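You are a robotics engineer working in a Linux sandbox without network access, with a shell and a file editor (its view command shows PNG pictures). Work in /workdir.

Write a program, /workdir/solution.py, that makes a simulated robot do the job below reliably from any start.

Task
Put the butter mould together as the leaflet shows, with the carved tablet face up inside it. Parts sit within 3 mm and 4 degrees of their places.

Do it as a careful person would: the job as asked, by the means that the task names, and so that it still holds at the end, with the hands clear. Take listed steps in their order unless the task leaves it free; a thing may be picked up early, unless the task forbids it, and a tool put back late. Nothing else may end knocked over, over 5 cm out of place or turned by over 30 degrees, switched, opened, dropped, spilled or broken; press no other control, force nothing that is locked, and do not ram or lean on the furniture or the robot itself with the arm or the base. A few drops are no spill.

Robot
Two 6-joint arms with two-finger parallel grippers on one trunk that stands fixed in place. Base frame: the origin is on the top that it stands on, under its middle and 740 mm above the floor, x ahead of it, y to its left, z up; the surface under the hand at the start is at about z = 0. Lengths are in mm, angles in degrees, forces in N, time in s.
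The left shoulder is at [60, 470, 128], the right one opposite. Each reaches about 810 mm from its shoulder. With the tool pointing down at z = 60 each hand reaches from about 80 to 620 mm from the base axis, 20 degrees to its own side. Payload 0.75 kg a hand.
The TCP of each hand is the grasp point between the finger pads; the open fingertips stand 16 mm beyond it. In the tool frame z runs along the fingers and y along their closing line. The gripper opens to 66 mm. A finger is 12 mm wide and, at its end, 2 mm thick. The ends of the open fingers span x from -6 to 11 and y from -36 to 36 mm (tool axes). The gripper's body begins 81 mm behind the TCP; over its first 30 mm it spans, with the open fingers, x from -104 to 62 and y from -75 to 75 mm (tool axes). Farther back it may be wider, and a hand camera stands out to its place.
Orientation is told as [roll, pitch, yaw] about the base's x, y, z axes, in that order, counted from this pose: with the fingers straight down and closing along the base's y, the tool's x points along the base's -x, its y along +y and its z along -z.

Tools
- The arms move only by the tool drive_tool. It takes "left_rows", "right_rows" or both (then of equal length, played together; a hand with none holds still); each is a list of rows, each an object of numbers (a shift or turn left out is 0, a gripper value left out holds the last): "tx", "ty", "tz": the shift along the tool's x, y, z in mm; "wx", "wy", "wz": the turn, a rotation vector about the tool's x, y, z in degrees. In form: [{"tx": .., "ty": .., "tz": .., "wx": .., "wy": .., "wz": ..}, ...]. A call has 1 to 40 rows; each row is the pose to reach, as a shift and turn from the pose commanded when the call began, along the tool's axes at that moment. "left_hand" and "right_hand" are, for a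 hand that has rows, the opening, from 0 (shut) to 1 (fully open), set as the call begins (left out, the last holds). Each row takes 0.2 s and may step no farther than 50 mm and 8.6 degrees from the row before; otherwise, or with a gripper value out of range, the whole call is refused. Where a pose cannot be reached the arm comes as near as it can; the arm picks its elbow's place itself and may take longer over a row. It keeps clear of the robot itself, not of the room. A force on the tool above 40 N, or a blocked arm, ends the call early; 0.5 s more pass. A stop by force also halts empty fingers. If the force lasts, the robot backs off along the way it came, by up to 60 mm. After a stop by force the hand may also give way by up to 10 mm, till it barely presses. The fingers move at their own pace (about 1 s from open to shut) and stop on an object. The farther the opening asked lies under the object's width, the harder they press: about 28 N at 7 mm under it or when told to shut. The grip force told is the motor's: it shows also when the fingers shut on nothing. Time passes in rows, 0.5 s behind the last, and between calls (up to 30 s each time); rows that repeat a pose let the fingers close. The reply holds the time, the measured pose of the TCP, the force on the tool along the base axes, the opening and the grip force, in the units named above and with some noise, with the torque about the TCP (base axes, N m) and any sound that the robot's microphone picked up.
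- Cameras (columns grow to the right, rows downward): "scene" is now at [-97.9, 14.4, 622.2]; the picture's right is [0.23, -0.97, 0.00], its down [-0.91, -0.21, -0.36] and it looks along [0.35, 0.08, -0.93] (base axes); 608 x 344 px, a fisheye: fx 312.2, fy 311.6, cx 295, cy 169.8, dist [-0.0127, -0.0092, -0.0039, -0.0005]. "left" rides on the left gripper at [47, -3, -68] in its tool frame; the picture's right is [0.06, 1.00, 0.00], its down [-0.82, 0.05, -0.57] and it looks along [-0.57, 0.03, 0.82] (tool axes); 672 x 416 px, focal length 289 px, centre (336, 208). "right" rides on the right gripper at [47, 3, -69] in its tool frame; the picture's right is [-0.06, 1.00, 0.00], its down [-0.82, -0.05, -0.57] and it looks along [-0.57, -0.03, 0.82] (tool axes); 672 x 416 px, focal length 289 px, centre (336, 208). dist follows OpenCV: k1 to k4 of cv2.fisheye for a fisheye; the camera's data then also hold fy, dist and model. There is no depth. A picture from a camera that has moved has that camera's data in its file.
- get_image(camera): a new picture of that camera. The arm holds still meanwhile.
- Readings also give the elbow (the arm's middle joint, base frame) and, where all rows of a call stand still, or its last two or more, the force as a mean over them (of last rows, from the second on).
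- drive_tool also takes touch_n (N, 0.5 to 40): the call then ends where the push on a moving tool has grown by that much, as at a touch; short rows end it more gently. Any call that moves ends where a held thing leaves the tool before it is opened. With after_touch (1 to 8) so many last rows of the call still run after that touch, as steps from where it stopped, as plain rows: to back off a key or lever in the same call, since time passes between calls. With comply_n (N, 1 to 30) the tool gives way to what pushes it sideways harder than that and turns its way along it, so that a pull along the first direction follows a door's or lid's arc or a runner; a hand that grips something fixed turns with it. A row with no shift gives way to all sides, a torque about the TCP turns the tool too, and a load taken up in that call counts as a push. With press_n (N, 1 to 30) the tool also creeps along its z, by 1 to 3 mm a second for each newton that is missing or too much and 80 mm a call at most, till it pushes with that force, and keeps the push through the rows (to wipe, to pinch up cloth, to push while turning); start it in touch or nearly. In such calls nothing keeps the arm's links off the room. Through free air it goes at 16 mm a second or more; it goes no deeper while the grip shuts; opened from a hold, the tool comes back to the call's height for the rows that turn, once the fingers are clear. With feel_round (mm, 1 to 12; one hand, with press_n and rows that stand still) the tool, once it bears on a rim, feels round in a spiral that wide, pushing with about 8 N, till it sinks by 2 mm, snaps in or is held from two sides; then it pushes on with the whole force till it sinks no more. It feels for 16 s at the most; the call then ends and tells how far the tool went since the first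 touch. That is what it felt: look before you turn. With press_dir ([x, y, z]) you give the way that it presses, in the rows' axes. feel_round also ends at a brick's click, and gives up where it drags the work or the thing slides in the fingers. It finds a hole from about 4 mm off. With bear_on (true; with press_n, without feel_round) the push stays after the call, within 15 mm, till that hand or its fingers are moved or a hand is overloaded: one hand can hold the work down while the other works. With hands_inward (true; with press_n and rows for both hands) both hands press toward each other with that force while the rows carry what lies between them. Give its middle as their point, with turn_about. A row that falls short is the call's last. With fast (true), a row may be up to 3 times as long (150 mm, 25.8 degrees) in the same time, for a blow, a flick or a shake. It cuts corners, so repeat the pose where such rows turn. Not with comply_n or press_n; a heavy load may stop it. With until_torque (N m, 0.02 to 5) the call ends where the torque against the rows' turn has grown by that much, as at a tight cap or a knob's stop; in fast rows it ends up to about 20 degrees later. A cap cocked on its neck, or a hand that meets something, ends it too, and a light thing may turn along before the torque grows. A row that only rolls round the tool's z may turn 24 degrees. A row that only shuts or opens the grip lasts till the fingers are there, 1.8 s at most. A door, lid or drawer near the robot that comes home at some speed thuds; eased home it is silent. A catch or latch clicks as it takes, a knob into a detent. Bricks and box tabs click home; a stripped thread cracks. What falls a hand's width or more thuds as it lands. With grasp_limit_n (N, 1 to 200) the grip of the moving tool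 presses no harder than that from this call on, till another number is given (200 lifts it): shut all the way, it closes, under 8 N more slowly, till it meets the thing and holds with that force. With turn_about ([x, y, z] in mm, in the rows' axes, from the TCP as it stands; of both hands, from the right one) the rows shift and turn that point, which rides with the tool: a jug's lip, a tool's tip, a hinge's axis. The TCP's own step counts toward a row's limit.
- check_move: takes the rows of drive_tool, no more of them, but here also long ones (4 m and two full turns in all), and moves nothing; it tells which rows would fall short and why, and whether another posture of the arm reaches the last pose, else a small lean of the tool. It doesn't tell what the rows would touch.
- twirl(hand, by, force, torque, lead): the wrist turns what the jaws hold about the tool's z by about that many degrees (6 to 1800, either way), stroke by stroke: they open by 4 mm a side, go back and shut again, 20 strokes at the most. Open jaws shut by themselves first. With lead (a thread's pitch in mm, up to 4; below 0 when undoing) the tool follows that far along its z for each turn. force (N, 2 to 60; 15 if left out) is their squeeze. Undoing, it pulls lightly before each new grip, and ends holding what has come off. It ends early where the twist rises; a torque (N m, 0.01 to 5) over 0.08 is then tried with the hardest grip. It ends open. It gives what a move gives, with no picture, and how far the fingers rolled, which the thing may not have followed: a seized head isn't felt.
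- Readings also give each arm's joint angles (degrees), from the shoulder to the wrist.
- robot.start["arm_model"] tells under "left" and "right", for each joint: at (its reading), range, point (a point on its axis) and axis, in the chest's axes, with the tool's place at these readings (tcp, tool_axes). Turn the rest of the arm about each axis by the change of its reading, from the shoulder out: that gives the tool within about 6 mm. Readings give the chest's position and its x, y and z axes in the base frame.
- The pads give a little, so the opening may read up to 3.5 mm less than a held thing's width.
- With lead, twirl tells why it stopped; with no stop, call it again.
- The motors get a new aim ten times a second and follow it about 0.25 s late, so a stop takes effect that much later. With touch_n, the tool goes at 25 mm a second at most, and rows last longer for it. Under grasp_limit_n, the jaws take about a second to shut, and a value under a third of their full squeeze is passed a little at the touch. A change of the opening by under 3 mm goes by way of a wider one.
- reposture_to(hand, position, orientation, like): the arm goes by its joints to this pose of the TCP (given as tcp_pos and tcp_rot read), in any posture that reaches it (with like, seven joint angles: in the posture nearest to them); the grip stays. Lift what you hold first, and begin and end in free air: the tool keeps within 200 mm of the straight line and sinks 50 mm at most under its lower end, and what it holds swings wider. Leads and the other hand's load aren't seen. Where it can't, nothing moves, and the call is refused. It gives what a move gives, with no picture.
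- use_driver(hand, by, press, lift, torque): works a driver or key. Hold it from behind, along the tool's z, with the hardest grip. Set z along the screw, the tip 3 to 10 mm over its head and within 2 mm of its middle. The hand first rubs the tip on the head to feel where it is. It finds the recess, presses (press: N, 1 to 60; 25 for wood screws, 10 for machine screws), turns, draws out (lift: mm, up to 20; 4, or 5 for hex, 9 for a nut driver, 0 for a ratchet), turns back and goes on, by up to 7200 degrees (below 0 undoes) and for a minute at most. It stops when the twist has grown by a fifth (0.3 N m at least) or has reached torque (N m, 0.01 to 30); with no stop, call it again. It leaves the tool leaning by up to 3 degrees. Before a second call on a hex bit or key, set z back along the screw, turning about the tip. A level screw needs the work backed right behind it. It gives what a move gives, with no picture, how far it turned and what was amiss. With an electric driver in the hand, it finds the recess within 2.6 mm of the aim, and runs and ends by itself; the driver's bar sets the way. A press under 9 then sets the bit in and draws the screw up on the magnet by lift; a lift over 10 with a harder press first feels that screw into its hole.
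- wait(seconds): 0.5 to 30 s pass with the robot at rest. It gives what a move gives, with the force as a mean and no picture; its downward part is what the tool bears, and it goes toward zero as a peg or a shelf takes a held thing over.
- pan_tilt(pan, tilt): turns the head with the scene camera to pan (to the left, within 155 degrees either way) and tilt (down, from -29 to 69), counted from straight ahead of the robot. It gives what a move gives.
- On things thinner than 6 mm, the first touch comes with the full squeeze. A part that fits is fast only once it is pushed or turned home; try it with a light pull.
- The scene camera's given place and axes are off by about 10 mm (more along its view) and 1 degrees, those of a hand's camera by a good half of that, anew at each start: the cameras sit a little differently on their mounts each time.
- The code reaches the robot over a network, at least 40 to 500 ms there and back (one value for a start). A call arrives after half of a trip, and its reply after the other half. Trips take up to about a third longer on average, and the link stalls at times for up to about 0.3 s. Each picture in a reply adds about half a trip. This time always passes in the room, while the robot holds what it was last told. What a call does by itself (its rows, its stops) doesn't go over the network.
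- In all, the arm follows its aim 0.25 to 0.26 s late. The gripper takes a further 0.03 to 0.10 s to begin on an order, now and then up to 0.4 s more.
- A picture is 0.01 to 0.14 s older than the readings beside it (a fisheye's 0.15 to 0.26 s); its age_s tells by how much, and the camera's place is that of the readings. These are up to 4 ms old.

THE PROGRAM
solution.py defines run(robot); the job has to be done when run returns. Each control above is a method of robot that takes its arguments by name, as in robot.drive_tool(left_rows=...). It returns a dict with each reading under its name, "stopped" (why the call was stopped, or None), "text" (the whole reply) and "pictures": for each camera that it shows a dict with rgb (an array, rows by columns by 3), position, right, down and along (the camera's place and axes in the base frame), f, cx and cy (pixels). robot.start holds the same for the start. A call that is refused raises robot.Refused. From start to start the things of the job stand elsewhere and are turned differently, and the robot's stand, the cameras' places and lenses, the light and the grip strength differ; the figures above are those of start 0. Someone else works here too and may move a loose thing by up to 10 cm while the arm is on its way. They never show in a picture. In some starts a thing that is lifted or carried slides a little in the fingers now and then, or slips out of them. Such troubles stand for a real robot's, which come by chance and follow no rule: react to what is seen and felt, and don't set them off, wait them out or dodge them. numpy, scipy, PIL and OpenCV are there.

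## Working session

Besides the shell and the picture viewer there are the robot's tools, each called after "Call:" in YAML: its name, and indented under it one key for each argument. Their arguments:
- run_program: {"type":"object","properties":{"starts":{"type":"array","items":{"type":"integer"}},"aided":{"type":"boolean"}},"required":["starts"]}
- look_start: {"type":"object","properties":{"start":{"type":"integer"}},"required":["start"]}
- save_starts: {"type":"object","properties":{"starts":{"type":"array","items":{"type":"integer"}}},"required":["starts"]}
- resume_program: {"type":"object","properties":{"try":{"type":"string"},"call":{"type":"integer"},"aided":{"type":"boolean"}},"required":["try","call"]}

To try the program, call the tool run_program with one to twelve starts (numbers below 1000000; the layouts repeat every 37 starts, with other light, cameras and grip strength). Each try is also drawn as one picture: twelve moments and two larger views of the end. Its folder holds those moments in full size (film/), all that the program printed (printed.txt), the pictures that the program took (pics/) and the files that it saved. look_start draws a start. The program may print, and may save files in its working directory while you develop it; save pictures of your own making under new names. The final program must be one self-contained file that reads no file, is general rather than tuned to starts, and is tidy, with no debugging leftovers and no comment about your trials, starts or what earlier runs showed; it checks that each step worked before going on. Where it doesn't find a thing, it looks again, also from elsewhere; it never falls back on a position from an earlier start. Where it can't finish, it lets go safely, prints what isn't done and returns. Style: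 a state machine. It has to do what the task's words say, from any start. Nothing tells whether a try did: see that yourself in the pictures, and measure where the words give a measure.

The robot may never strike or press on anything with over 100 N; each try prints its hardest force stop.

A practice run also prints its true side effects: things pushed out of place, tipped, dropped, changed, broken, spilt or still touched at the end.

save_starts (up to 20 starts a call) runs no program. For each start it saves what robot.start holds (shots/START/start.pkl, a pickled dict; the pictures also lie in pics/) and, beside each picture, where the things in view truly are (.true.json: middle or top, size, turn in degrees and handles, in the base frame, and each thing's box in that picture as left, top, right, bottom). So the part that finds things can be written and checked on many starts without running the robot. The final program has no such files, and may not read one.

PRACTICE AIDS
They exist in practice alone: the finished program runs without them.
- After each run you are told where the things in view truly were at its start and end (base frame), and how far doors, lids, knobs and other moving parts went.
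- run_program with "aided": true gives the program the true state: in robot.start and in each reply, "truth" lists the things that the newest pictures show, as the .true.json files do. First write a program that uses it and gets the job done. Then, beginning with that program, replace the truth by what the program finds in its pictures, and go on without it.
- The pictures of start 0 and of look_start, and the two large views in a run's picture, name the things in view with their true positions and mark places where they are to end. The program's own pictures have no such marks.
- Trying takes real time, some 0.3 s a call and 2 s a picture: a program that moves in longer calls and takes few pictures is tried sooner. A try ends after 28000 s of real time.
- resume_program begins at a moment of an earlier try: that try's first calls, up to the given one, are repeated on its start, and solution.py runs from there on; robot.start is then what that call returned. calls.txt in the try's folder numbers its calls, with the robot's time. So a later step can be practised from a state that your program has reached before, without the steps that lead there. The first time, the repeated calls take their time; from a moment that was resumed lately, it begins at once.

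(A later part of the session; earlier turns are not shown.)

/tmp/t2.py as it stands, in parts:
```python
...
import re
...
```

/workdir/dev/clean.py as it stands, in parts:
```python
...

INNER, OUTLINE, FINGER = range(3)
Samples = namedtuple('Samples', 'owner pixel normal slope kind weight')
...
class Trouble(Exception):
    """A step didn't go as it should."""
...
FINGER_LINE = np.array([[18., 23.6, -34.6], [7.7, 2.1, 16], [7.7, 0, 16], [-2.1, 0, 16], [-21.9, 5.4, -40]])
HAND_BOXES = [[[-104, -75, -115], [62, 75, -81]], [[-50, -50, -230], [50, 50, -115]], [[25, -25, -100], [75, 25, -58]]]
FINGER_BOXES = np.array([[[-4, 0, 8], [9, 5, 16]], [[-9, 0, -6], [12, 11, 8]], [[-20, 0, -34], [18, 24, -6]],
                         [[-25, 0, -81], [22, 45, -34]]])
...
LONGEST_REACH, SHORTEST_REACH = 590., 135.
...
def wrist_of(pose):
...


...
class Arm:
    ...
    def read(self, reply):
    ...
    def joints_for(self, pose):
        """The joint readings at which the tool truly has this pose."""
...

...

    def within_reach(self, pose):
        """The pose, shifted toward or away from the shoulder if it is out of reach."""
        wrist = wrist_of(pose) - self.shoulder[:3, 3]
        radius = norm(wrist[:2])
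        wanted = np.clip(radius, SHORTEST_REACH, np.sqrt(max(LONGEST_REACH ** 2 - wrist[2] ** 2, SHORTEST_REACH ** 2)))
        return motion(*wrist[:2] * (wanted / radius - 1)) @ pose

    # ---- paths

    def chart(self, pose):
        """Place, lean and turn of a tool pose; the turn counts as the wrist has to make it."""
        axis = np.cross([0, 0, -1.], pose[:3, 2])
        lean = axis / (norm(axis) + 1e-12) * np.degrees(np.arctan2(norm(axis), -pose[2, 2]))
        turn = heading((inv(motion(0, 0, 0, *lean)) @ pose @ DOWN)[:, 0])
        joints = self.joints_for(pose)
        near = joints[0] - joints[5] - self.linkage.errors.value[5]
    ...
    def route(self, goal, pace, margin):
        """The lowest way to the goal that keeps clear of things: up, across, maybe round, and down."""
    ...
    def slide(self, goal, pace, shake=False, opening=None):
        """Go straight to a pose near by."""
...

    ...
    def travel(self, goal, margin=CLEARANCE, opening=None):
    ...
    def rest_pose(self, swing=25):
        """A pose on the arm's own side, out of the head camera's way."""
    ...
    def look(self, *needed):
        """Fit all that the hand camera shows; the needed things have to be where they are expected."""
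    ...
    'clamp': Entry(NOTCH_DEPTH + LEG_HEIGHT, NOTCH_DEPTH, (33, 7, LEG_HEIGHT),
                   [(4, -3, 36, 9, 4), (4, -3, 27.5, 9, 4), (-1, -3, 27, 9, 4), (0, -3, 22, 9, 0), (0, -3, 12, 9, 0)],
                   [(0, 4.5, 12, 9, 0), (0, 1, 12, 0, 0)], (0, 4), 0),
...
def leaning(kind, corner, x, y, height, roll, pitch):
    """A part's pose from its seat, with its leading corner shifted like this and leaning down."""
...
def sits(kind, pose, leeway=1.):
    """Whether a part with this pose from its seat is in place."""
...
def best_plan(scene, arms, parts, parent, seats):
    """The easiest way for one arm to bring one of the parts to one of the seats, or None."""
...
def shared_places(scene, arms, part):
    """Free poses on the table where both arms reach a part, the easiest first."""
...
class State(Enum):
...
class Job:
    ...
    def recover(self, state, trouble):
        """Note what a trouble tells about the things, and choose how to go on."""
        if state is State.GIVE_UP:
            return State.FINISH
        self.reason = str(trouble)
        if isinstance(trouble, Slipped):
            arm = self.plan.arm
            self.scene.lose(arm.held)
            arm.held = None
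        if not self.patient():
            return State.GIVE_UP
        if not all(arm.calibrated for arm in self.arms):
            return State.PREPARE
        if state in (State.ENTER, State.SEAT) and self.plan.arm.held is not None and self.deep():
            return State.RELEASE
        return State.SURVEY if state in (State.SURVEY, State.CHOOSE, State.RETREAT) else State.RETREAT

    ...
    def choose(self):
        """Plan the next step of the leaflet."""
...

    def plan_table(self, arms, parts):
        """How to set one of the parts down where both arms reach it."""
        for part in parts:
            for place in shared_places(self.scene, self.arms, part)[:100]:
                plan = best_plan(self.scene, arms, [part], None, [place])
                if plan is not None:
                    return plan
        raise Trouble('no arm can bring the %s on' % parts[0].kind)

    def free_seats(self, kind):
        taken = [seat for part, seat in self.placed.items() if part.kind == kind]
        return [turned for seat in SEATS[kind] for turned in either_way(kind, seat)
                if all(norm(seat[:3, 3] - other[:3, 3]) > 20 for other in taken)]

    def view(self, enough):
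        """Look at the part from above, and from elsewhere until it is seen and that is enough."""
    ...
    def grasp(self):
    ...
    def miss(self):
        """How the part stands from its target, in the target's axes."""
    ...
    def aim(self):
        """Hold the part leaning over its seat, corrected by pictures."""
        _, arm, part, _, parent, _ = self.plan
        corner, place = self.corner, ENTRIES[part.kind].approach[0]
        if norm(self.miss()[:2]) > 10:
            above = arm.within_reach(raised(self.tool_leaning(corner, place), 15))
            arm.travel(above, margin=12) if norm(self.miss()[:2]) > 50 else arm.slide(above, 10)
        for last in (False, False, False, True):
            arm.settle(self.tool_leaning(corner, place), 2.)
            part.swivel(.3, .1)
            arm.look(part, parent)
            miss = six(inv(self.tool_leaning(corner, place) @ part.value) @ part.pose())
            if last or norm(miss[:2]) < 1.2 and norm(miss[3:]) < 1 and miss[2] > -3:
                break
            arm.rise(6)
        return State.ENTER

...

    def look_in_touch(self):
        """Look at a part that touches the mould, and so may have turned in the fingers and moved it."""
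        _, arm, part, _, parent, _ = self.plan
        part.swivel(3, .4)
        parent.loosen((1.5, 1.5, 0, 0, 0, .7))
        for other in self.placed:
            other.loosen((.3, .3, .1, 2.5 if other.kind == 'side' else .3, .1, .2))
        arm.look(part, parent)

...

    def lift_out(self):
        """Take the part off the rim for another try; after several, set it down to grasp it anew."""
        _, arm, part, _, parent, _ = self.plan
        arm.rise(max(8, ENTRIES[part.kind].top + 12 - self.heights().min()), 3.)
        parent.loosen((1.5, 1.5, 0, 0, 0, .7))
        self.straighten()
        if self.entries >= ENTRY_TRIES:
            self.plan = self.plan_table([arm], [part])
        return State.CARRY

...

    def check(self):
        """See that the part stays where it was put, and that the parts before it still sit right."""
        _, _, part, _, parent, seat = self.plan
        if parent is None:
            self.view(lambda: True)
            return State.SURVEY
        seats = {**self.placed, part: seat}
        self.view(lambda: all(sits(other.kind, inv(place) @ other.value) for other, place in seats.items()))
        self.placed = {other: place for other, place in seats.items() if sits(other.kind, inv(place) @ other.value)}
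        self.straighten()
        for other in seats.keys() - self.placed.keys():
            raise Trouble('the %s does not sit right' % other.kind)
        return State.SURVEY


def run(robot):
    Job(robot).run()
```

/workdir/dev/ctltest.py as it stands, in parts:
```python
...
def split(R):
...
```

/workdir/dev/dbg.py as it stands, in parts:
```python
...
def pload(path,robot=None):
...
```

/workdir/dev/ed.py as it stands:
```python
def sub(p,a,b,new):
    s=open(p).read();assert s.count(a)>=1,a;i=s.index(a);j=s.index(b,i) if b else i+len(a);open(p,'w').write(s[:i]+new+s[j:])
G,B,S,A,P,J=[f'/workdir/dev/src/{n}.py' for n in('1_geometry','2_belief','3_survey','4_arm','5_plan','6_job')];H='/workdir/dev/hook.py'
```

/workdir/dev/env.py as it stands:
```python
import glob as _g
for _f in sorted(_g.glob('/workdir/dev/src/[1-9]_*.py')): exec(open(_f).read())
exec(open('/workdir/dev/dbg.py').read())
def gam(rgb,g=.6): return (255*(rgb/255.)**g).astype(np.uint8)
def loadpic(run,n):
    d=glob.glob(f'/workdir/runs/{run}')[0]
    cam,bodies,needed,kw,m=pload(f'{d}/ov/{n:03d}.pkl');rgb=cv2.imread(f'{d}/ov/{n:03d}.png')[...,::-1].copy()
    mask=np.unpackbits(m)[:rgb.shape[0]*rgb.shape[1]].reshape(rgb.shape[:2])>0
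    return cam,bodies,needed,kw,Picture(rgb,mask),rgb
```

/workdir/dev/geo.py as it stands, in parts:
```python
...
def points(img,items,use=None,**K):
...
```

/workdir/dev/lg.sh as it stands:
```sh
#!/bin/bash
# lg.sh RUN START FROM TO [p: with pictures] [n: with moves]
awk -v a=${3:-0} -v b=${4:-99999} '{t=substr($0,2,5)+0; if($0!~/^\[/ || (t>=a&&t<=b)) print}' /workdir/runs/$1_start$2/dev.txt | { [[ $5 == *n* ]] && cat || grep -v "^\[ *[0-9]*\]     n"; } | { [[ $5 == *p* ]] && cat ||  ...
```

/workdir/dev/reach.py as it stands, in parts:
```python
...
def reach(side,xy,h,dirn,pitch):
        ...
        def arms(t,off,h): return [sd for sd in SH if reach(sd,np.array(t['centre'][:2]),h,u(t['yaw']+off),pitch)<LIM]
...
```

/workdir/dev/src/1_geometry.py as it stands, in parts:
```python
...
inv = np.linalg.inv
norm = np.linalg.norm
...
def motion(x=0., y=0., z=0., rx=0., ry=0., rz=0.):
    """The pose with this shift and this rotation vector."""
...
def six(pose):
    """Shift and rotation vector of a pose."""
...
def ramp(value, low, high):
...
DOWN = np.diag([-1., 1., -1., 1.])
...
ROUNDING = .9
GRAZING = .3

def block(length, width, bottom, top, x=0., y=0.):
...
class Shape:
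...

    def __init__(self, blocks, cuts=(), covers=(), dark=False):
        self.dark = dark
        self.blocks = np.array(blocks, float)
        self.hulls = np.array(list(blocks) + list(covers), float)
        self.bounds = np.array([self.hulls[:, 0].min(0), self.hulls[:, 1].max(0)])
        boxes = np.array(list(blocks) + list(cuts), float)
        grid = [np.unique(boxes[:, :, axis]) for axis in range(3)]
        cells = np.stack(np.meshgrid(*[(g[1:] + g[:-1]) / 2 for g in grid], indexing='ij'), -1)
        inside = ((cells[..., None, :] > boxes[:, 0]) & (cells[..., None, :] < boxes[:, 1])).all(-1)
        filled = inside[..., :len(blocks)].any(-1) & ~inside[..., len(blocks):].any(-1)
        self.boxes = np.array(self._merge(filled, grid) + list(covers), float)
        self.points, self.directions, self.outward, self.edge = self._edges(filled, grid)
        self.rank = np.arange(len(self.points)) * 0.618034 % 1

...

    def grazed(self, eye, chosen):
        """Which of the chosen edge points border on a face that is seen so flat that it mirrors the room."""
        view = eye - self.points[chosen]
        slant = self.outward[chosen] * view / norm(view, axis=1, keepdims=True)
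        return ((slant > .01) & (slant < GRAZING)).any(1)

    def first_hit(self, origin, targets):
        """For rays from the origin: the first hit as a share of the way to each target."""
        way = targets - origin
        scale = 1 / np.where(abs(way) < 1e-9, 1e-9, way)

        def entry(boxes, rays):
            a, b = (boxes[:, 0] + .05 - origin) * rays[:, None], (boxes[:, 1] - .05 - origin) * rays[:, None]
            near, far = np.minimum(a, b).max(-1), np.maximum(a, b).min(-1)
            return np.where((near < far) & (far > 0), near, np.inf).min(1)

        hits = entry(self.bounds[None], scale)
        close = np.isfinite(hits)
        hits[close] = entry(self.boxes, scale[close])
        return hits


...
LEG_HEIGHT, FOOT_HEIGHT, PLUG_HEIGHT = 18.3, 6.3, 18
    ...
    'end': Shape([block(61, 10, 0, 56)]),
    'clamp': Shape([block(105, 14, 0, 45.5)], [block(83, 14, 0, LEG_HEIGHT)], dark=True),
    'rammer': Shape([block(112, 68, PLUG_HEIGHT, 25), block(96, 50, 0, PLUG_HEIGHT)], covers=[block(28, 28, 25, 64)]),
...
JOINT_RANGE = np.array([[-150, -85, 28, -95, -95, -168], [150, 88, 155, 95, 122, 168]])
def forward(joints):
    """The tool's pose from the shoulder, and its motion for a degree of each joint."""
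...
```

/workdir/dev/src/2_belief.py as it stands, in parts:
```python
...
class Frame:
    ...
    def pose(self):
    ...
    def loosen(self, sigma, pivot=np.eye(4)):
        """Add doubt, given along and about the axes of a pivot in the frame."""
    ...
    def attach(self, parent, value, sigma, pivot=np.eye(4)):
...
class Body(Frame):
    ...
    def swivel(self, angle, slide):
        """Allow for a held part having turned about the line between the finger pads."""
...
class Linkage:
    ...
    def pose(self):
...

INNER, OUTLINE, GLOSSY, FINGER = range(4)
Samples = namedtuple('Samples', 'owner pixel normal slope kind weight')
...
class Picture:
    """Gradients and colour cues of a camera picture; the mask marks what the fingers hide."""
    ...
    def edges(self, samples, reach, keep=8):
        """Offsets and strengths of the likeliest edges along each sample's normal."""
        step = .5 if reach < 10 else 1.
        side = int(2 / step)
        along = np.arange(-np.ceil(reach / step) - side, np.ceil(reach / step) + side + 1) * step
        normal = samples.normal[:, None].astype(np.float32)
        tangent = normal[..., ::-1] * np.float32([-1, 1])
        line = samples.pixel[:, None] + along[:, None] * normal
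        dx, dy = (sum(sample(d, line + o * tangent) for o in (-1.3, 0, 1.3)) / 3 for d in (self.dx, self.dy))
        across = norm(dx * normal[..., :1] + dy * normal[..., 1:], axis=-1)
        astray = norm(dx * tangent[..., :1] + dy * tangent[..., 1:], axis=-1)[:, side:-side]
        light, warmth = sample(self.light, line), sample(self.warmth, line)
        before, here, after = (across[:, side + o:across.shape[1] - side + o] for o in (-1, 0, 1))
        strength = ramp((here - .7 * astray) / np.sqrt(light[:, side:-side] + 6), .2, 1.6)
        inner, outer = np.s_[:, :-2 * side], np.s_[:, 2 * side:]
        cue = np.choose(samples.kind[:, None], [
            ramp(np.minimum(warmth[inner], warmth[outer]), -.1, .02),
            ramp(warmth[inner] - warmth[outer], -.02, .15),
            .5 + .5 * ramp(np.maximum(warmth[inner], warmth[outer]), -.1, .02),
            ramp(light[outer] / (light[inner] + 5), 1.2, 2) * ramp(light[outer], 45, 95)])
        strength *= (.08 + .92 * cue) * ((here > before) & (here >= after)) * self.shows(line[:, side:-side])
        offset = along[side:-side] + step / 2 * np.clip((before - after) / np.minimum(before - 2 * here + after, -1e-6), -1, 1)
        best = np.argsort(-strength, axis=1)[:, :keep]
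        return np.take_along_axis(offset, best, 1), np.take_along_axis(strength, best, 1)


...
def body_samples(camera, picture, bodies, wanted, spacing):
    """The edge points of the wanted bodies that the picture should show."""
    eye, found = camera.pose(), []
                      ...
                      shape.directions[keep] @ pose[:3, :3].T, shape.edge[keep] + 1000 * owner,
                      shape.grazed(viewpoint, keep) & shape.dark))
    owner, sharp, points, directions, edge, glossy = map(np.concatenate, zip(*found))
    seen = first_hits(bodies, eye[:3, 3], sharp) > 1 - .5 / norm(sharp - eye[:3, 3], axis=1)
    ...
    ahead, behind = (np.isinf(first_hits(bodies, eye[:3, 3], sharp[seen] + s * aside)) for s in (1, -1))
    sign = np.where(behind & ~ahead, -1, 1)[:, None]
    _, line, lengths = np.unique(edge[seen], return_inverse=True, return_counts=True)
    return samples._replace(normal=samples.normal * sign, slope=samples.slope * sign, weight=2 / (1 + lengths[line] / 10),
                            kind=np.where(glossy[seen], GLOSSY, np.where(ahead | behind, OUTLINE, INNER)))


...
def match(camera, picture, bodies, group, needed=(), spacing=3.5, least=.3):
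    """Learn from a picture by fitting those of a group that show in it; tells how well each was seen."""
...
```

View /workdir/pics/a.png

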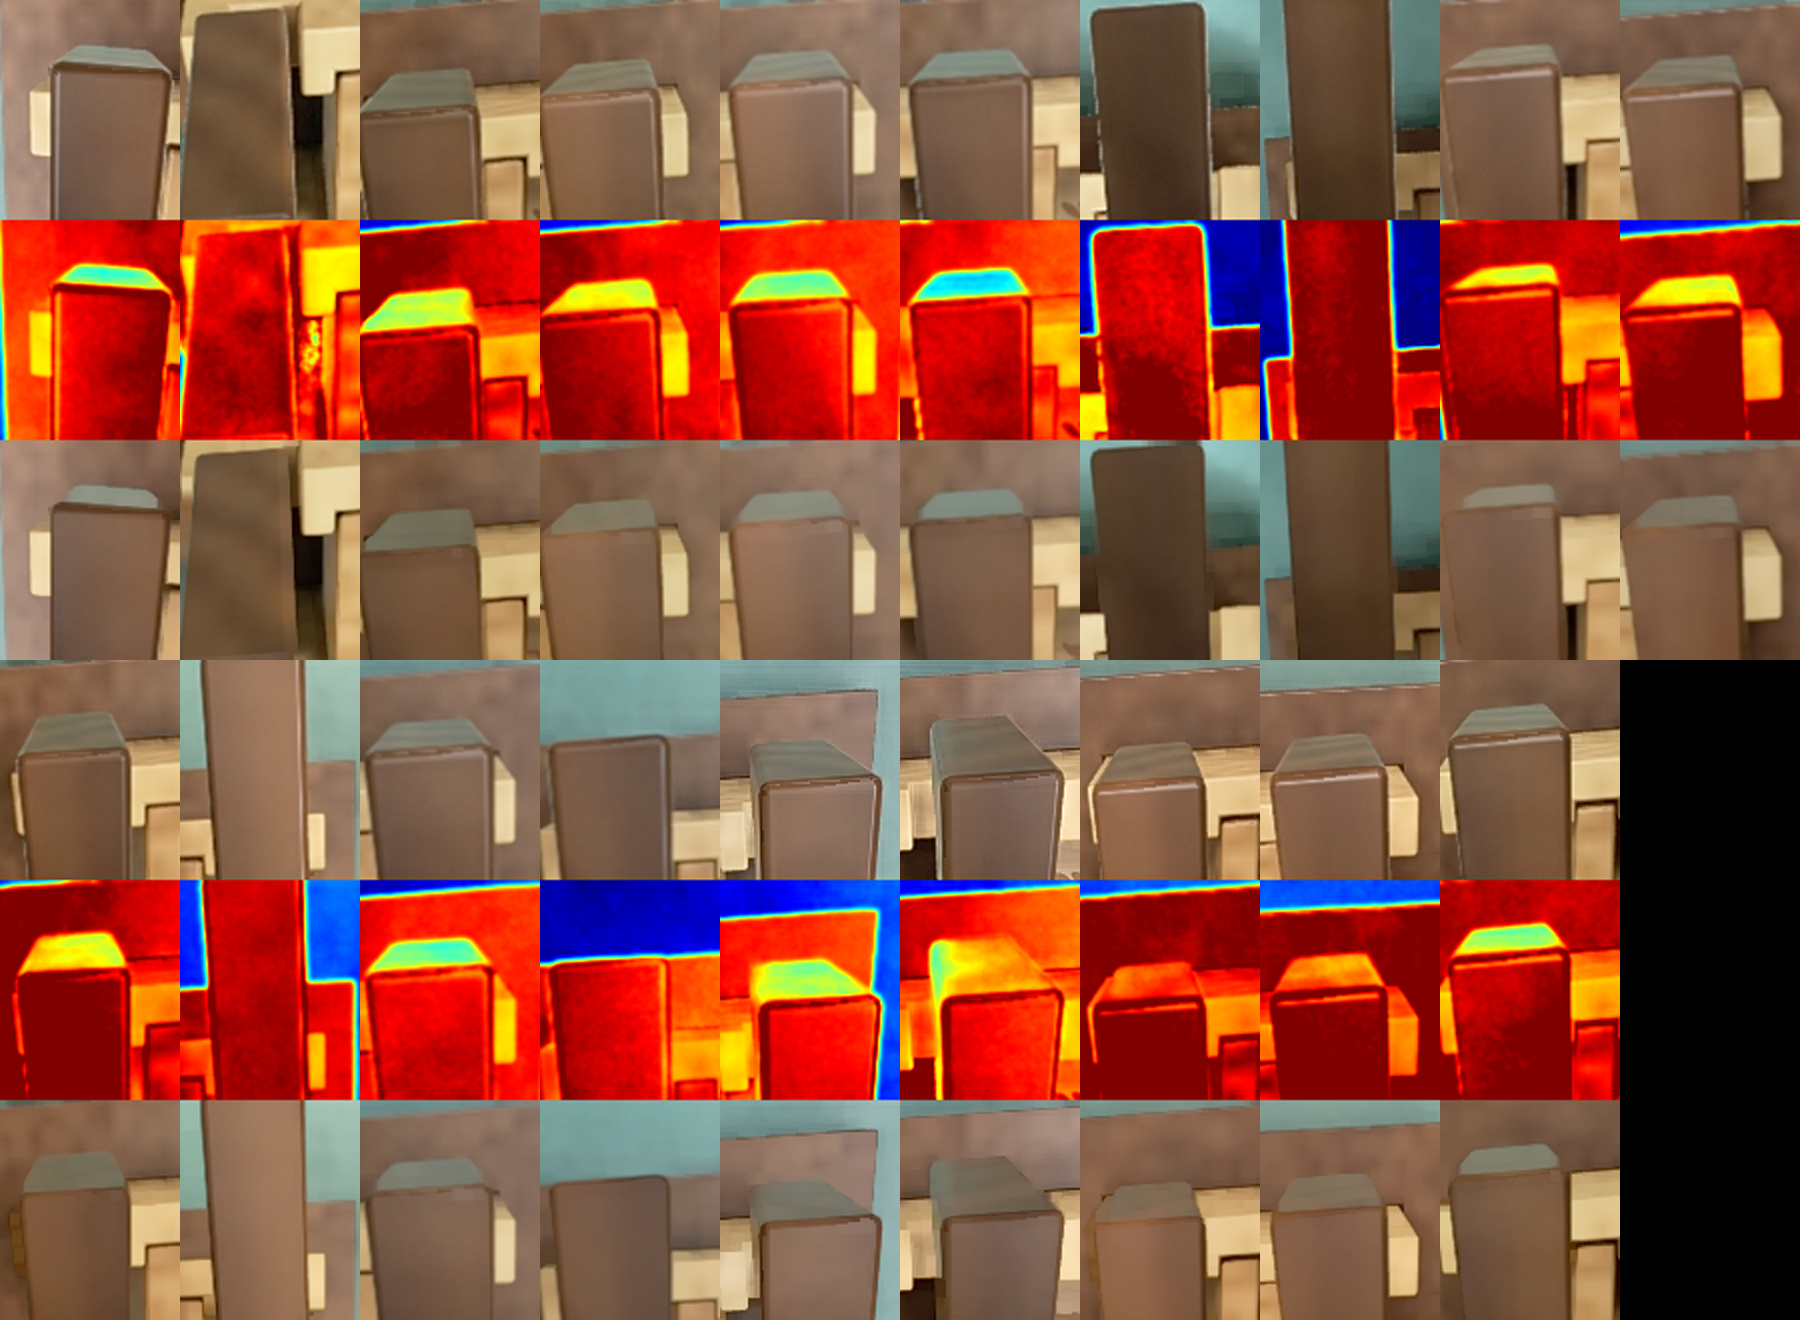

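```bash
cd /workdir; cat > /tmp/t3.py <<'E'
exec(open('/tmp/t2.py').read().split("if __name__")[0])
def matte(rgb,mask,k,ch):
    p=Picture(cv2.morphologyEx(rgb,cv2.MORPH_OPEN,np.ones((k,k),np.uint8)) if k else rgb,mask)
    if ch:
        x=np.dstack([p.rgb,p.warmth*ch]);p.dx,p.dy=cv2.Sobel(x,-1,1,0,scale=1/8),cv2.Sobel(x,-1,0,1,scale=1/8)
    return p
def test(k,ch,show=False):
    out=[];sh=[]
    for run,n,old,err in C:
        cam,bodies,needed,kw,pic,rgb=loadpic(run,n);part=needed[0];v0=part.value
        s=match(cam,matte(rgb,pic.mask,k,ch),bodies,[part],[part])[part]
        d=six(inv(v0@motion(z=23))@part.value@motion(z=23));d[[0,4]]*=np.sign(v0[0,0]);out.append(d);sh.append(s.share)
        if show:print(run,n,'old',old[[0,2,4]],'err',err,'moved',d[[0,2,4]],round(s.share,2))
    out=np.array(out);print(GRAZING,k,ch,'median',np.median(out,0),'mad',1.48*np.median(abs(out-np.median(out,0)),0),'sd',out.std(0),np.mean(sh).round(2),min(sh).round(2))
for GRAZING in(0,.3):
    for k,ch in((0,300),(5,0),(5,200),(5,400),(7,300)):test(k,ch)
GRAZING=0;test(5,400,True)
E
python3 /tmp/t3.py
```

```text
0 0 300 median [-0.7 -0.  -1.2  0.   1.  -0. ] mad [1.8 0.1 1.5 0.1 1.8 0.2] sd [1.7 0.1 1.2 0.1 1.9 0.2] 0.96 0.86
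0 5 0 median [-0.3 -0.  -0.2  0.   0.1 -0. ] mad [0.7 0.  1.3 0.  0.5 0.1] sd [1.  0.2 1.1 0.4 1.7 0.2] 0.92 0.84
0 5 200 median [-0.3 -0.  -0.2  0.   0.1 -0. ] mad [0.7 0.  1.4 0.  0.5 0.1] sd [1.1 0.2 1.2 0.4 1.7 0.2] 0.92 0.85
0 5 400 median [-0.5 -0.  -1.   0.   0.4 -0. ] mad [1.1 0.1 1.7 0.1 2.3 0.3] sd [1.4 0.2 1.3 0.4 2.4 0.2] 0.92 0.82
0 7 300 median [-0.4 -0.  -0.7  0.   0.3 -0. ] mad [0.8 0.1 1.6 0.1 1.2 0.1] sd [1.2 0.2 1.3 0.4 2.2 0.2] 0.9 0.83
0.3 0 300 median [-0.6 -0.  -1.2  0.   0.1 -0. ] mad [1.8 0.1 1.6 0.1 2.  0.1] sd [1.7 0.1 1.3 0.1 1.8 0.2] 0.96 0.9
0.3 5 0 median [-0.3 -0.  -0.2  0.   0.1 -0. ] mad [0.7 0.  1.3 0.  0.5 0.1] sd [1.  0.2 1.1 0.4 1.7 0.2] 0.92 0.84
0.3 5 200 median [-0.3 -0.  -0.2  0.   0.1 -0. ] mad [0.7 0.  1.4 0.  0.5 0.1] sd [1.1 0.2 1.2 0.4 1.7 0.2] 0.92 0.85
0.3 5 400 median [-0.3 -0.  -0.7  0.   0.  -0. ] mad [0.9 0.1 1.6 0.1 1.8 0.2] sd [1.3 0.2 1.3 0.4 2.3 0.2] 0.92 0.82
0.3 7 300 median [-0.4 -0.  -0.6  0.   0.3 -0. ] mad [0.9 0.1 1.3 0.1 1.2 0.1] sd [1.1 0.2 1.2 0.4 2.  0.2] 0.9 0.83
020_start14 67 old [ 0.9  2.1 -3.2] err [-1.1  0.6 -2.8] moved [-1.9 -2.2  3.4] 0.93
020_start14 79 old [ 1.7 -2.9  0.3] err [ 1.9 -0.3 -0.6] moved [ 2.2 -0.2 -2.3] 0.86
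020_start18 71 old [-0.3 -0.2  0.1] err [-0.7 -0.  -0.2] moved [ 0.1  0.5 -0.2] 0.94
020_start18 80 old [ 1.2  1.2 -0. ] err [-1.  -0.1  0.2] moved [ 0.2 -0.2  0. ] 0.97
020_start19 71 old [-1.5  2.8 -2.9] err [ 3.2  0.1 -4. ] moved [-1.9 -2.8  4.7] 0.97
020_start19 80 old [-0.6  3.6 -3.6] err [-3.2  0.5 -4.5] moved [-2.2 -2.3  4.5] 0.97
020_start21 67 old [ 0.4  0.8 -1.7] err [ 0.6 -0.3 -1.9] moved [-0.3 -0.7  2. ] 0.92
020_start21 79 old [ 0.5  2.4 -0.5] err [ 1.6 -0.1 -2.5] moved [-1.  -1.7  1.3] 0.97
020_start22 65 old [ 0.7  3.2 -3.6] err [-1.3  1.1 -3. ] moved [-1.3 -2.6  3.7] 0.94
020_start22 74 old [-2.8  2.7 -3.1] err [ 2.8  0.3 -4. ] moved [-0.5  1.5 -0.1] 0.91
020_start23 60 old [0.1 1.5 1.7] err [-0.4  0.1 -0.3] moved [ 1.4 -1.5 -1.8] 0.87
020_start23 69 old [-0.7  1.2  0.3] err [ 2.4  0.4 -1.5] moved [-0.9 -1.5 -0.2] 0.82
020_start24 74 old [-0.   0.  -0.5] err [ 0.9 -0.1 -0.7] moved [-2.8 -3.   5.2] 0.89
020_start24 84 old [-0.1  1.  -1.4] err [-1.4 -0.  -0.8] moved [-0.7 -0.8  1.6] 0.94
020_start25 68 old [-0.7 -2.   0.4] err [-1.   0.7  0. ] moved [-0.4  0.3  0.4] 0.92
020_start25 77 old [0.4 1.2 3.2] err [-0.2  0.  -0.9] moved [ 1.3 -1.  -3.3] 0.9
020_start26 63 old [-1.7  7.6 -5.3] err [-3.   0.5 -2.9] moved [-0.  -0.3  0.3] 0.87
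020_start26 73 old [ 2.1 -0.8 -0.2] err [ 0.3  0.  -0.5] moved [1.8 0.7 0. ] 0.96
020_start27 57 old [-1.6  2.8 -2.7] err [ 3.7 -0.8 -3.4] moved [-2.  -3.   4.5] 0.96
0 5 400 median [-0.5 -0.  -1.   0.   0.4 -0. ] mad [1.1 0.1 1.7 0.1 2.3 0.3] sd [1.4 0.2 1.3 0.4 2.4 0.2] 0.92 0.82
```

```bash
cd /workdir; cat > /tmp/e1.py <<'E'
exec(open('/workdir/dev/ed.py').read())
sub(G,"    def grazed(self","    def first_hit(self",'''    def mirrors(self, eye, chosen):
        """For the chosen edge points, the way onto a dark face seen so flat that it mirrors the table; else zero."""
        view = eye - self.points[chosen]
        slant = self.outward[chosen] * view / norm(view, axis=1, keepdims=True)
        flat = (slant > 0) & (slant < GRAZING) & self.dark
        return -self.outward[chosen] * ~flat * flat[:, :2].any(1, keepdims=True)

''')
sub(B,"INNER, OUTLINE, GLOSSY, FINGER = range(4)",None,"INNER, OUTLINE, FINGER = range(3)")
sub(B,"            .5 + .5 * ramp(np.maximum(warmth[inner], warmth[outer]), -.1, .02),\n",None,"")
sub(B,"shape.grazed(viewpoint, keep) & shape.dark))",None,"shape.mirrors(viewpoint, keep) @ pose[:3, :3].T))")
sub(B,"directions, edge, glossy = ",None,"directions, edge, mirror = ")
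sub(B,"    sign = np.where(behind & ~ahead, -1, 1)[:, None]\n",None,"""    colder = np.where(ahead | behind, np.where(ahead, 1, -1), np.sign((samples.slope[:, :3] * mirror[seen]).sum(1)))
    sign = np.where(colder < 0, -1, 1)[:, None]
""")
sub(B,"kind=np.where(glossy[seen], GLOSSY, np.where(ahead | behind, OUTLINE, INNER)))",None,"kind=np.where(colder, OUTLINE, INNER))")
E
python3 /tmp/e1.py; sed -i 's/^for GRAZING in.*/for GRAZING in(.2,.3):/; s/^GRAZING=0;test(5,400,True)/GRAZING=.3;test(5,0,True)/; s/for k,ch in((0,300),(5,0),(5,200),(5,400),(7,300))/for k,ch in((0,0),(0,300),(4,0),(5,0),(5,200),(5,400))/' /tmp/t3.py; python3 /tmp/t3.py
```

```text
0.2 0 0 median [ 0.  -0.   0.5  0.   0.1 -0. ] mad [0.7 0.  1.3 0.1 0.4 0.1] sd [0.9 0.1 1.  0.1 1.  0.1] 0.93 0.73
0.2 0 300 median [ 0.1 -0.   0.4  0.   0.1 -0. ] mad [0.7 0.  1.3 0.1 0.4 0.1] sd [0.9 0.1 1.  0.1 1.  0.1] 0.94 0.74
0.2 4 0 median [-0.2  0.1  0.6 -0.   0.2  0.1] mad [0.7 0.3 1.  0.1 0.3 0.1] sd [0.9 0.2 1.  0.1 1.1 0.1] 0.88 0.56
0.2 5 0 median [ 0.1 -0.   0.4  0.   0.1 -0. ] mad [0.7 0.  1.1 0.  0.4 0.1] sd [0.8 0.1 0.9 0.1 1.1 0.1] 0.88 0.56
0.2 5 200 median [ 0.1 -0.   0.4  0.   0.1 -0. ] mad [0.7 0.1 1.  0.1 0.4 0.1] sd [0.9 0.1 1.  0.1 1.2 0.1] 0.88 0.59
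0.2 5 400 median [ 0.1 -0.   0.3  0.   0.  -0. ] mad [0.7 0.  1.1 0.1 0.4 0.1] sd [0.9 0.1 1.  0.1 1.2 0.1] 0.88 0.62
0.3 0 0 median [ 0.  -0.   0.5  0.   0.1 -0. ] mad [0.7 0.  1.3 0.1 0.4 0.1] sd [0.9 0.1 1.  0.1 1.  0.1] 0.93 0.73
0.3 0 300 median [ 0.1 -0.   0.4  0.   0.1 -0. ] mad [0.7 0.  1.3 0.1 0.4 0.1] sd [0.9 0.1 1.  0.1 1.  0.1] 0.94 0.74
0.3 4 0 median [-0.2  0.1  0.6 -0.   0.2  0.1] mad [0.7 0.3 1.  0.1 0.3 0.1] sd [0.9 0.2 1.  0.1 1.1 0.1] 0.88 0.56
0.3 5 0 median [ 0.1 -0.   0.4  0.   0.1 -0. ] mad [0.7 0.  1.1 0.  0.4 0.1] sd [0.8 0.1 0.9 0.1 1.1 0.1] 0.88 0.56
0.3 5 200 median [ 0.1 -0.   0.4  0.   0.1 -0. ] mad [0.7 0.1 1.  0.1 0.4 0.1] sd [0.9 0.1 1.  0.1 1.2 0.1] 0.88 0.59
0.3 5 400 median [ 0.1 -0.   0.3  0.   0.  -0. ] mad [0.7 0.  1.1 0.1 0.4 0.1] sd [0.9 0.1 1.  0.1 1.2 0.1] 0.88 0.62
020_start14 67 old [ 0.9  2.1 -3.2] err [-1.1  0.6 -2.8] moved [-0.3  0.8  0.1] 0.93
020_start14 79 old [ 1.7 -2.9  0.3] err [ 1.9 -0.3 -0.6] moved [ 2.2 -0.2 -2.3] 0.72
020_start18 71 old [-0.3 -0.2  0.1] err [-0.7 -0.  -0.2] moved [ 0.1  0.5 -0.2] 0.94
020_start18 80 old [ 1.2  1.2 -0. ] err [-1.  -0.1  0.2] moved [ 0.2 -0.2  0.1] 0.93
020_start19 71 old [-1.5  2.8 -2.9] err [ 3.2  0.1 -4. ] moved [ 0.6  1.4 -0. ] 0.89
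020_start19 80 old [-0.6  3.6 -3.6] err [-3.2  0.5 -4.5] moved [0.1 1.6 0.1] 0.94
020_start21 67 old [ 0.4  0.8 -1.7] err [ 0.6 -0.3 -1.9] moved [-0.3 -0.6  1.8] 0.91
020_start21 79 old [ 0.5  2.4 -0.5] err [ 1.6 -0.1 -2.5] moved [-0.8 -1.3  0.9] 0.95
020_start22 65 old [ 0.7  3.2 -3.6] err [-1.3  1.1 -3. ] moved [0.4 0.5 0.3] 0.92
020_start22 74 old [-2.8  2.7 -3.1] err [ 2.8  0.3 -4. ] moved [-0.5  1.5 -0. ] 0.91
020_start23 60 old [0.1 1.5 1.7] err [-0.4  0.1 -0.3] moved [ 1.4 -1.4 -1.7] 0.84
020_start23 69 old [-0.7  1.2  0.3] err [ 2.4  0.4 -1.5] moved [-0.6 -1.  -0.1] 0.99
020_start24 74 old [-0.   0.  -0.5] err [ 0.9 -0.1 -0.7] moved [-0.5  0.7  0.6] 0.85
020_start24 84 old [-0.1  1.  -1.4] err [-1.4 -0.  -0.8] moved [-0.6 -0.5  1.4] 0.93
020_start25 68 old [-0.7 -2.   0.4] err [-1.   0.7  0. ] moved [-0.4  0.4  0.4] 0.56
020_start25 77 old [0.4 1.2 3.2] err [-0.2  0.  -0.9] moved [ 1.3 -1.1 -3.2] 0.78
020_start26 63 old [-1.7  7.6 -5.3] err [-3.   0.5 -2.9] moved [-0.1 -0.3  0.5] 0.85
020_start26 73 old [ 2.1 -0.8 -0.2] err [ 0.3  0.  -0.5] moved [1.8 0.7 0.1] 0.93
020_start27 57 old [-1.6  2.8 -2.7] err [ 3.7 -0.8 -3.4] moved [0.3 1.1 0. ] 0.91
0.3 5 0 median [ 0.1 -0.   0.4  0.   0.1 -0. ] mad [0.7 0.  1.1 0.  0.4 0.1] sd [0.8 0.1 0.9 0.1 1.1 0.1] 0.88 0.56
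```

```bash
cd /workdir; cat > /tmp/e1.py <<'E'
exec(open('/workdir/dev/ed.py').read())
sub(G,"GRAZING = .3",None,"GRAZING = .2")
sub(G,"dark=False):\n        self.dark = dark\n",None,"dark=False, glossy=False):\n        self.dark, self.glossy = dark, glossy\n")
sub(G,"the way onto a dark face seen",None,"the way onto a face seen")
sub(G,"(slant < GRAZING) & self.dark",None,"(slant < GRAZING) & self.glossy")
sub(G,"[block(83, 14, 0, LEG_HEIGHT)], dark=True)",None,"[block(83, 14, 0, LEG_HEIGHT)], dark=True, glossy=True)")
sub(A,"HAND_BOXES = ","FINGER_BOXES",'''HAND_BOXES = [[[-108, -36, -165], [62, 36, -81]], [[-36, -75, -115], [36, 75, -81]],
              [[-50, -50, -230], [50, 50, -115]], [[25, -25, -100], [75, 25, -58]]]
''')
sub(A,"    def within_reach(self","    # ---- paths",'''    def within_reach(self, pose):
        """The pose, shifted toward or away from the shoulder and with the wrist eased if it is out of reach."""
        wrist = wrist_of(pose) - self.shoulder[:3, 3]
        radius = norm(wrist[:2])
        farthest = np.sqrt(max(LONGEST_REACH ** 2 - wrist[2] ** 2, SHORTEST_REACH ** 2))
        pose = motion(*wrist[:2] * (np.clip(radius, SHORTEST_REACH, farthest) / radius - 1)) @ pose
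        joints = self.joints_for(pose)
        excess = joints[4] - JOINT_RANGE[1, 4] + 1
        if excess > 0:
            joints = joints + self.linkage.errors.value
            beyond = self.tool.parent.value @ self.tool.value
            pose = self.linkage.root.pose() @ forward(joints - excess * np.eye(6)[4])[0] @ beyond
        return pose

''')
sub(P,"[(4, -3, 36, 9, 4), (4, -3, 27.5, 9, 4), (-1, -3, 27, 9, 4), (0, -3, 22, 9, 0), (0, -3, 12, 9, 0)]",None,
      "[(5, -3, 36, 9, 6), (5, -3, 26, 9, 6), (-1, -3, 26, 9, 6), (-2.5, -3, 22, 9, 0), (0, -3, 12, 9, 0)]")
sub(J,"    def plan_table(self","    def free_seats",'''    def plan_table(self, arms, parts):
        """How to set one of the parts down where both arms reach it."""
        plans = []
        for part in parts:
            for rank, place in enumerate(shared_places(self.scene, self.arms, part)[:100]):
                plan = best_plan(self.scene, arms, [part], None, [place])
                if plan is not None:
                    plans.append(plan._replace(cost=plan.cost + rank / 10))
                if plans and min(plan.cost for plan in plans) < rank / 10 + 3:
                    break
        if not plans:
            raise Trouble('no arm can bring the %s on' % parts[0].kind)
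        return min(plans, key=lambda plan: plan.cost)

''')
E
python3 /tmp/e1.py; grep -n "SEATED\|RECOVER\|STOPPED" runs/020_start25/dev.txt | cut -c1-200 | tail -22; W=260 dev/lg.sh 020 25 655 690 p | head -30
```

```text
88:[  202]   SEATED side [ 0.9  0.2 -0.6  0.5 -0.2  0. ] true [0. 0. 0.] tilt 0 err [ 0.8 -0.  -0.6] others [0.5]
122:[  277]   SEATED side [-0.2 -0.3  0.1  0.2 -0.  -0.1] true [ 0. -1.  0.] tilt 0 err [-0.2  0.6  0.1] others [0.1 0.6]
164:[  373]   SEATED end [-0.  -1.   0.5 -0.3  0.2  0.1] true [ 0. -1.  0.] tilt 0 err [0.  0.1 0.5] others [0.5 1.  1.5]
199:[  448]   SEATED end [ 0.6 -0.2 -0.3 -0.1  0.   0.2] true [-1.  1.  0.] tilt 0 err [ 1.6 -1.1 -0.3] others [0.3 0.2 1.  1.4]
210:[  473] RECOVER call 220 right clamp w 1.2 Slipped('the clamp slipped from the fingers')
242:[  538]   SEATED clamp [-0.1 -0.1 -0.3 -0.3 -0.1  1.1] true [1.  0.  0.3] tilt 0 err [-1.1  0.  -0.6] others [0.9 0.8 0.9 1.1 1. ]
276:[  606]   SEATED clamp [-1.3  0.8 -1.3  0.2  0.  -0.1] true [0.  0.  0.3] tilt 0 err [-1.3  0.7 -1.6] others [1.2 2.5 2.3 0.7 1.2 1.4]
320:[  697]   SEATED rammer [-0.6 -0.8 -0.6 -1.1 -1.  -0.4] true [-1.  0.  0.] tilt 0 err [-0.1 -0.2 -0.6] others [1.6 6.8 2.3 1.1 2.2 1.3 1.1]
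321:[  697] RECOVER call 323 right rammer w 65.8 Trouble('the side does not sit right')
335:[  730] STOPPED stopped in row 6 (left hand): the force on the tool passed its limit at 44 N (the readings are from after the stop); the commanded pose is now the measured one
336:[  730] RECOVER call 338 left side w 38.7 Trouble('stopped in row 6 (left hand): the force on the tool passed its limit at 44 N (the readings are from after the stop); the commanded pose is now th
350:[  772] STOPPED stopped in row 9 (left hand): the force on the tool passed its limit at 44 N (the readings are from after the stop); the commanded pose is now the measured one
351:[  772] RECOVER call 353 left side w 40.0 Trouble('stopped in row 9 (left hand): the force on the tool passed its limit at 44 N (the readings are from after the stop); the commanded pose is now th
364:[  799] RECOVER call 365 left side w 37.9 Missing('the side is not where it was seen')
378:[  836] STOPPED stopped in row 9 (left hand): the force on the tool passed its limit at 44 N (the readings are from after the stop); the commanded pose is now the measured one
379:[  836] RECOVER call 380 left side w 40.4 Trouble('stopped in row 9 (left hand): the force on the tool passed its limit at 44 N (the readings are from after the stop); the commanded pose is now th
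392:[  865] STOPPED stopped in row 8 (left hand): the force on the tool passed its limit at 42 N (the readings are from after the stop); the commanded pose is now the measured one
393:[  865] RECOVER call 393 left side w 37.4 Trouble('stopped in row 8 (left hand): the force on the tool passed its limit at 42 N (the readings are from after the stop); the commanded pose is now th
407:[  900] STOPPED stopped in row 6 (left hand): the force on the tool passed its limit at 44 N (the readings are from after the stop); the commanded pose is now the measured one
408:[  900] RECOVER call 409 left side w 39.7 Trouble('stopped in row 6 (left hand): the force on the tool passed its limit at 44 N (the readings are from after the stop); the commanded pose is now th
419:[  921] STOPPED stopped in row 6 (left hand): the force on the tool passed its limit at 45 N (the readings are from after the stop); the commanded pose is now the measured one
420:[  921] RECOVER call 419 left side w 37.9 Trouble('stopped in row 6 (left hand): the force on the tool passed its limit at 45 N (the readings are from after the stop); the commanded pose is now th
[ 655] pic 90 call 301 (1.0s) *ramm:290/0.95 sh:163/1.00 eh:178/0.97 clam:109/0.99 clam:100/1.00 side:192/0.90 end:17/0.94 end:14/0.91 [-0. -0. 0. 0. 0. 0.] [ 1.2 -0.3 -0.1 0. -0. -0.1]
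[ 661] pic 91 call 304 (2.2s) *ramm:290/0.93 *base:6/1.00 sh:186/1.00 eh:172/0.97 clam:116/0.99 clam:124/0.93 side:125/0.65 [-0. 0. 0. 0.1 0. 0. ] [-1. 0.2 0. 0. 0. 0.1]
[ 668] pic 92 call 307 (0.4s) *ramm:290/0.94 *base:4/0.75 sh:172/1.00 eh:174/0.96 clam:118/0.99 clam:115/0.93 side:152/0.75 [-0. 0. 0. 0. 0. 0.] [ 0.2 -0.1 -0. 0.1 -0. 0.1]
[ 668] AIMED rammer (1, 1) [-1. 2. 29.] tilt 8 err [-0.1 -0.2 0.9]
[ 668] ENTER call 307 right rammer w 27.0
[ 674] pic 93 call 309 (1.7s) *ramm:290/0.91 *base:54/1.00 sh:275/1.00 eh:133/0.95 clam:119/0.94 clam:162/0.91 side:125/0.80 [ 0. -0.1 0. -0.1 -0. 0. ] [-0.4 -0.3 0.1 -0. -0. -0.1]
[ 674] touch [ 1.6 0.7 14.4 0. 0. -0.3] [14.4 14.5 14.4 14.4] true [ 2. 2. 14.] tilt 0 err [-0.5 -0.3 0.4]
[ 674] SEAT call 309 right rammer w 27.0
[ 683] pic 94 call 314 (1.3s) *ramm:291/0.95 *base:29/1.00 sh:254/0.93 eh:133/0.95 clam:98/1.00 clam:205/0.98 side:171/0.83 [ 0.7 -0.3 0.8 -0.2 -0.8 -0.1] [-0. 0.5 0.2 -0. 0. 0. ]
[ 683] touch [-1. -0.8 0.2 -0.4 -0.5 -0.2] [-0.1 -0.4 0.8 0.5] true [-1. 0. 0.] tilt 0 err [-0.5 0.3 0.2]
[ 683] RESULT rammer RELEASE looks 2 true [-1. 0. 0.] tilt 0 err [-0.5 0.3 0.2] [-1. -0.8 0.2 -0.4 -0.5 -0.2] hand [ 0.3 -0.2 -3.2 -1.3 0.2 -0.4]
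[ 683] RELEASE call 314 right rammer w 27.0
[ 690] CHECK call 317 right rammer w 51.9
```

```bash
cd /workdir; cat > /tmp/e1.py <<'E'
exec(open('/workdir/dev/ed.py').read())
sub(J,"    def check(self):","def run(robot)",'''    def check(self):
        """See that the part stays where it was put, and that those it doesn't lock still sit right."""
        _, _, part, _, parent, seat = self.plan
        if parent is None:
            self.view(lambda: True)
            return State.SURVEY
        seats = {**self.placed, part: seat}
        loose = [other for other in seats if other.kind == part.kind or (other.kind, part.kind) == ('side', 'end')]

        def amiss():
            return [other for other in loose if not sits(other.kind, inv(seats[other]) @ other.value)]

        self.view(lambda: not amiss())
        wrong = amiss()
        self.placed = {other: place for other, place in seats.items() if other not in wrong}
        self.straighten()
        if wrong:
            raise Trouble('the %s does not sit right' % wrong[0].kind)
        return State.SURVEY


''')
sub(J,"    def look_in_touch(self):","    def lift_out",'''    def lean_of(self, part):
        """How far a part that is in place can lean: only a side does, and little under a clamp."""
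        if part.kind != 'side':
            return 0
        return 2.5 if any(other.kind == 'clamp' for other in self.placed) else 8

    def look_in_touch(self):
        """Look at a part that touches the mould, and so may have turned in the fingers and moved it."""
        _, arm, part, _, parent, _ = self.plan
        part.swivel(3, .4)
        parent.loosen((1.5, 1.5, 0, 0, 0, .7))
        for other in self.placed:
            other.loosen((.3, .3, .1, .3 + self.lean_of(other) / 3.5, .1, .2))
        arm.look(part, parent)

    def straighten(self):
        """Parts that are in place rest on their seats once nothing touches them, but may stay leaning."""
        for part, seat in self.placed.items():
            limits = np.array([1, 1, 0, self.lean_of(part), 0, 1])
            rest = np.clip(six(inv(seat) @ part.value), -limits, limits)
            part.attach(part.parent, seat @ motion(*rest), (.5, .5, .2, .5 + limits[3] / 8, .1, .3))

''')
sub(J,"        return State.SURVEY if state in (State.SURVEY, State.CHOOSE, State.RETREAT) else State.RETREAT",None,
      "        return State.SURVEY if self.plan is None or state in (State.CHOOSE, State.RETREAT) else State.RETREAT")
sub(J,"            arm.travel(above, margin=12) if norm(self.miss()[:2]) > 50 else arm.slide(above, 10)\n",None,
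'''            if norm(self.miss()[:2]) > 50:
                arm.travel(above, margin=12)
            else:
                arm.slide(above, 10)
''')
E
python3 /tmp/e1.py; cat > /tmp/t1.py <<'E'
exec(open('/workdir/dev/env.py').read())
class R:
    class Refused(Exception):pass
j=pload('/workdir/runs/020_start27/st/273_survey.pkl',R())
np.set_printoptions(precision=1,suppress=True,linewidth=200)
arm=j.arms[1]
for p in arm.route(arm.rest_pose(),42,22)[:8]:print(arm.chart(p),arm.joints_for(p))
j=pload('/workdir/runs/020_start27/st/255_choose.pkl',R())
t=time.time();print(j.choose());p=j.plan;print(p.cost,p.arm.side,six(p.grasp@DOWN),six(p.seat),p.parent,time.time()-t)
E
python3 /tmp/t1.py; cat dev/reach.py | head -50; ls shots/0 shots/0/pics
```

```text
[252.9 -41.  172.9 -23.9  -0.7 -89.1] [ 69.5  42.6  38.  -10.4 121.  154.2]
[252.7 -46.  206.8 -20.3  -2.5 -88.8] [ 69.5  38.4  38.  -10.9 121.  153.3]
[252.  -53.7 241.7 -16.6  -4.4 -88.3] [ 69.4  34.1  38.1 -11.6 121.  152.2]
[263.8 -59.7 243.7 -16.4  -4.  -83.2] [ 67.8  33.9  38.1 -11.6 121.  145.5]
[266.7 -86.5 248.1 -18.9  -2.  -78.4] [ 65.9  29.5  45.3 -11.2 121.  139.1]
[ 261.4 -131.6  253.   -21.4    0.2  -73.6] [ 63.7  20.6  59.3 -10.6 118.8 132.9]
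[ 263.8 -163.6  253.   -19.9    0.2  -68.3] [ 61.2  13.4  69.8 -10.4 113.9 125.9]
[ 266.3 -195.7  253.   -18.4    0.2  -63.1] [ 58.3   7.   78.3 -10.2 110.  118.3]
State.INSPECT
3.496854782559022 right [-15.2   0.   49.    0.    0.    0. ] [ 74.    0.   52.7   0.    0.  -90. ] <__main__.Body object at 0x7fa449b487d0> 0.29058051109313965
exec(open('/workdir/dev/geo.py').read())
def reach(side,xy,h,dirn,pitch):
    # best wrist distance with lean about closing axis; dirn = in-plane direction (...,2)
    best=1e9
    for pt in ({0,pitch,-pitch}):
        w=xy+dirn*200*np.sin(np.radians(pt))-SH[side][:2]
        best=np.minimum(best,np.hypot(np.linalg.norm(w,axis=-1),h+200*np.cos(np.radians(pt))-128))
    return best
def u(a): return np.stack([np.cos(np.radians(a)),np.sin(np.radians(a))],-1)
def sep(c1,a1,s1,c2,a2,s2):
    out=-1e9
    for a in (a1,a1+90,a2+0*a1,a2+90+0*a1):
        n=u(a);r=lambda aa,s:abs((u(aa)*n).sum(-1))*s[0]/2+abs((u(aa+90)*n).sum(-1))*s[1]/2
        out=np.maximum(out,abs(((c1-c2)*n).sum(-1))-r(a1,s1)-r(a2,s2))
    return out
LIM=590
for s in range(37):
    tr=json.load(open(f'shots/{s}/pics/000_scene.true.json'))['things'];T={}
    for t in tr: T.setdefault(t['name'],[]).append(t)
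    b=T['butter mould base'][0];c0=np.array(b['centre'][:2]);a0=b['yaw']
    G=np.stack(np.meshgrid(np.arange(-200,201,10),np.arange(-300,301,10),np.arange(-90,90,10),indexing='ij'),-1).reshape(-1,3)
    c=c0+G[:,:2];a=a0+G[:,2]
    gap=np.min([sep(c,a,(216,124),np.array(t['centre'][:2]),t['yaw'],t['size']) for t in tr if t is not b]+[sep(c,a,(216,124),np.array(p),0,sz) for p,sz in(((0,0),(100,100)),((40,470),(220,200)),((40,-470),(220,200)))],0)
    z=np.flatnonzero((G==0).all(1))[0]
    o=f'{s:2d} gap {gap[z]:3.0f}'
    for pitch in (0,15,25):
        def arms(t,off,h): return [sd for sd in SH if reach(sd,np.array(t['centre'][:2]),h,u(t['yaw']+off),pitch)<LIM]
        def okk(sd,offs,h,da): return np.max([reach(sd,c+u(a)*x+u(a+90)*y,h,u(a+da),pitch) for x,y in offs],0)<LIM
        boards=okk('left',[(0,33),(0,-33)],100,0)&okk('left',[(54,0),(-54,0)],146,90)
        def anyarm(t,off,h0,offs,h,da): return np.any([okk(sd,offs,h,da) for sd in arms(t,off,h0)]+[np.zeros(len(c),bool)],0)
        tb=anyarm(T['carved tablet'][0],0,80,[(0,0)],70,0);rm=anyarm(T['butter rammer'][0],0,100,[(0,0)],145,0)|anyarm(T['butter rammer'][0],90,100,[(0,0)],145,90)
        cl=[[anyarm(t,90,90,[(x,0)],136,90) for x in(74,-74)] for t in T['wooden clamp']]
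        ncl=np.maximum(cl[0][0]*1+cl[1][1],cl[0][1]*1+cl[1][0]);rel=4-tb-ncl-rm
        okp=boards&(gap>=min(15,gap[z]))&(c[:,0]>120)
        cost=np.where(okp,rel*1000+np.linalg.norm(G[:,:2],axis=1)+abs(G[:,2]),1e9);i=cost.argmin()
        o+=f' | p{pitch}: stay {"ok" if boards[z] else "NO"} rel {rel[z]}; move {G[i] if cost[i]<1e9 else None} rel {rel[i]}'
    print(o)
shots/0:
pics
start.pkl

shots/0/pics:
000_left.json
000_left.png
000_left.true.json
000_right.json
000_right.png
000_right.true.json
000_scene.json
000_scene.png
000_scene.true.json
```

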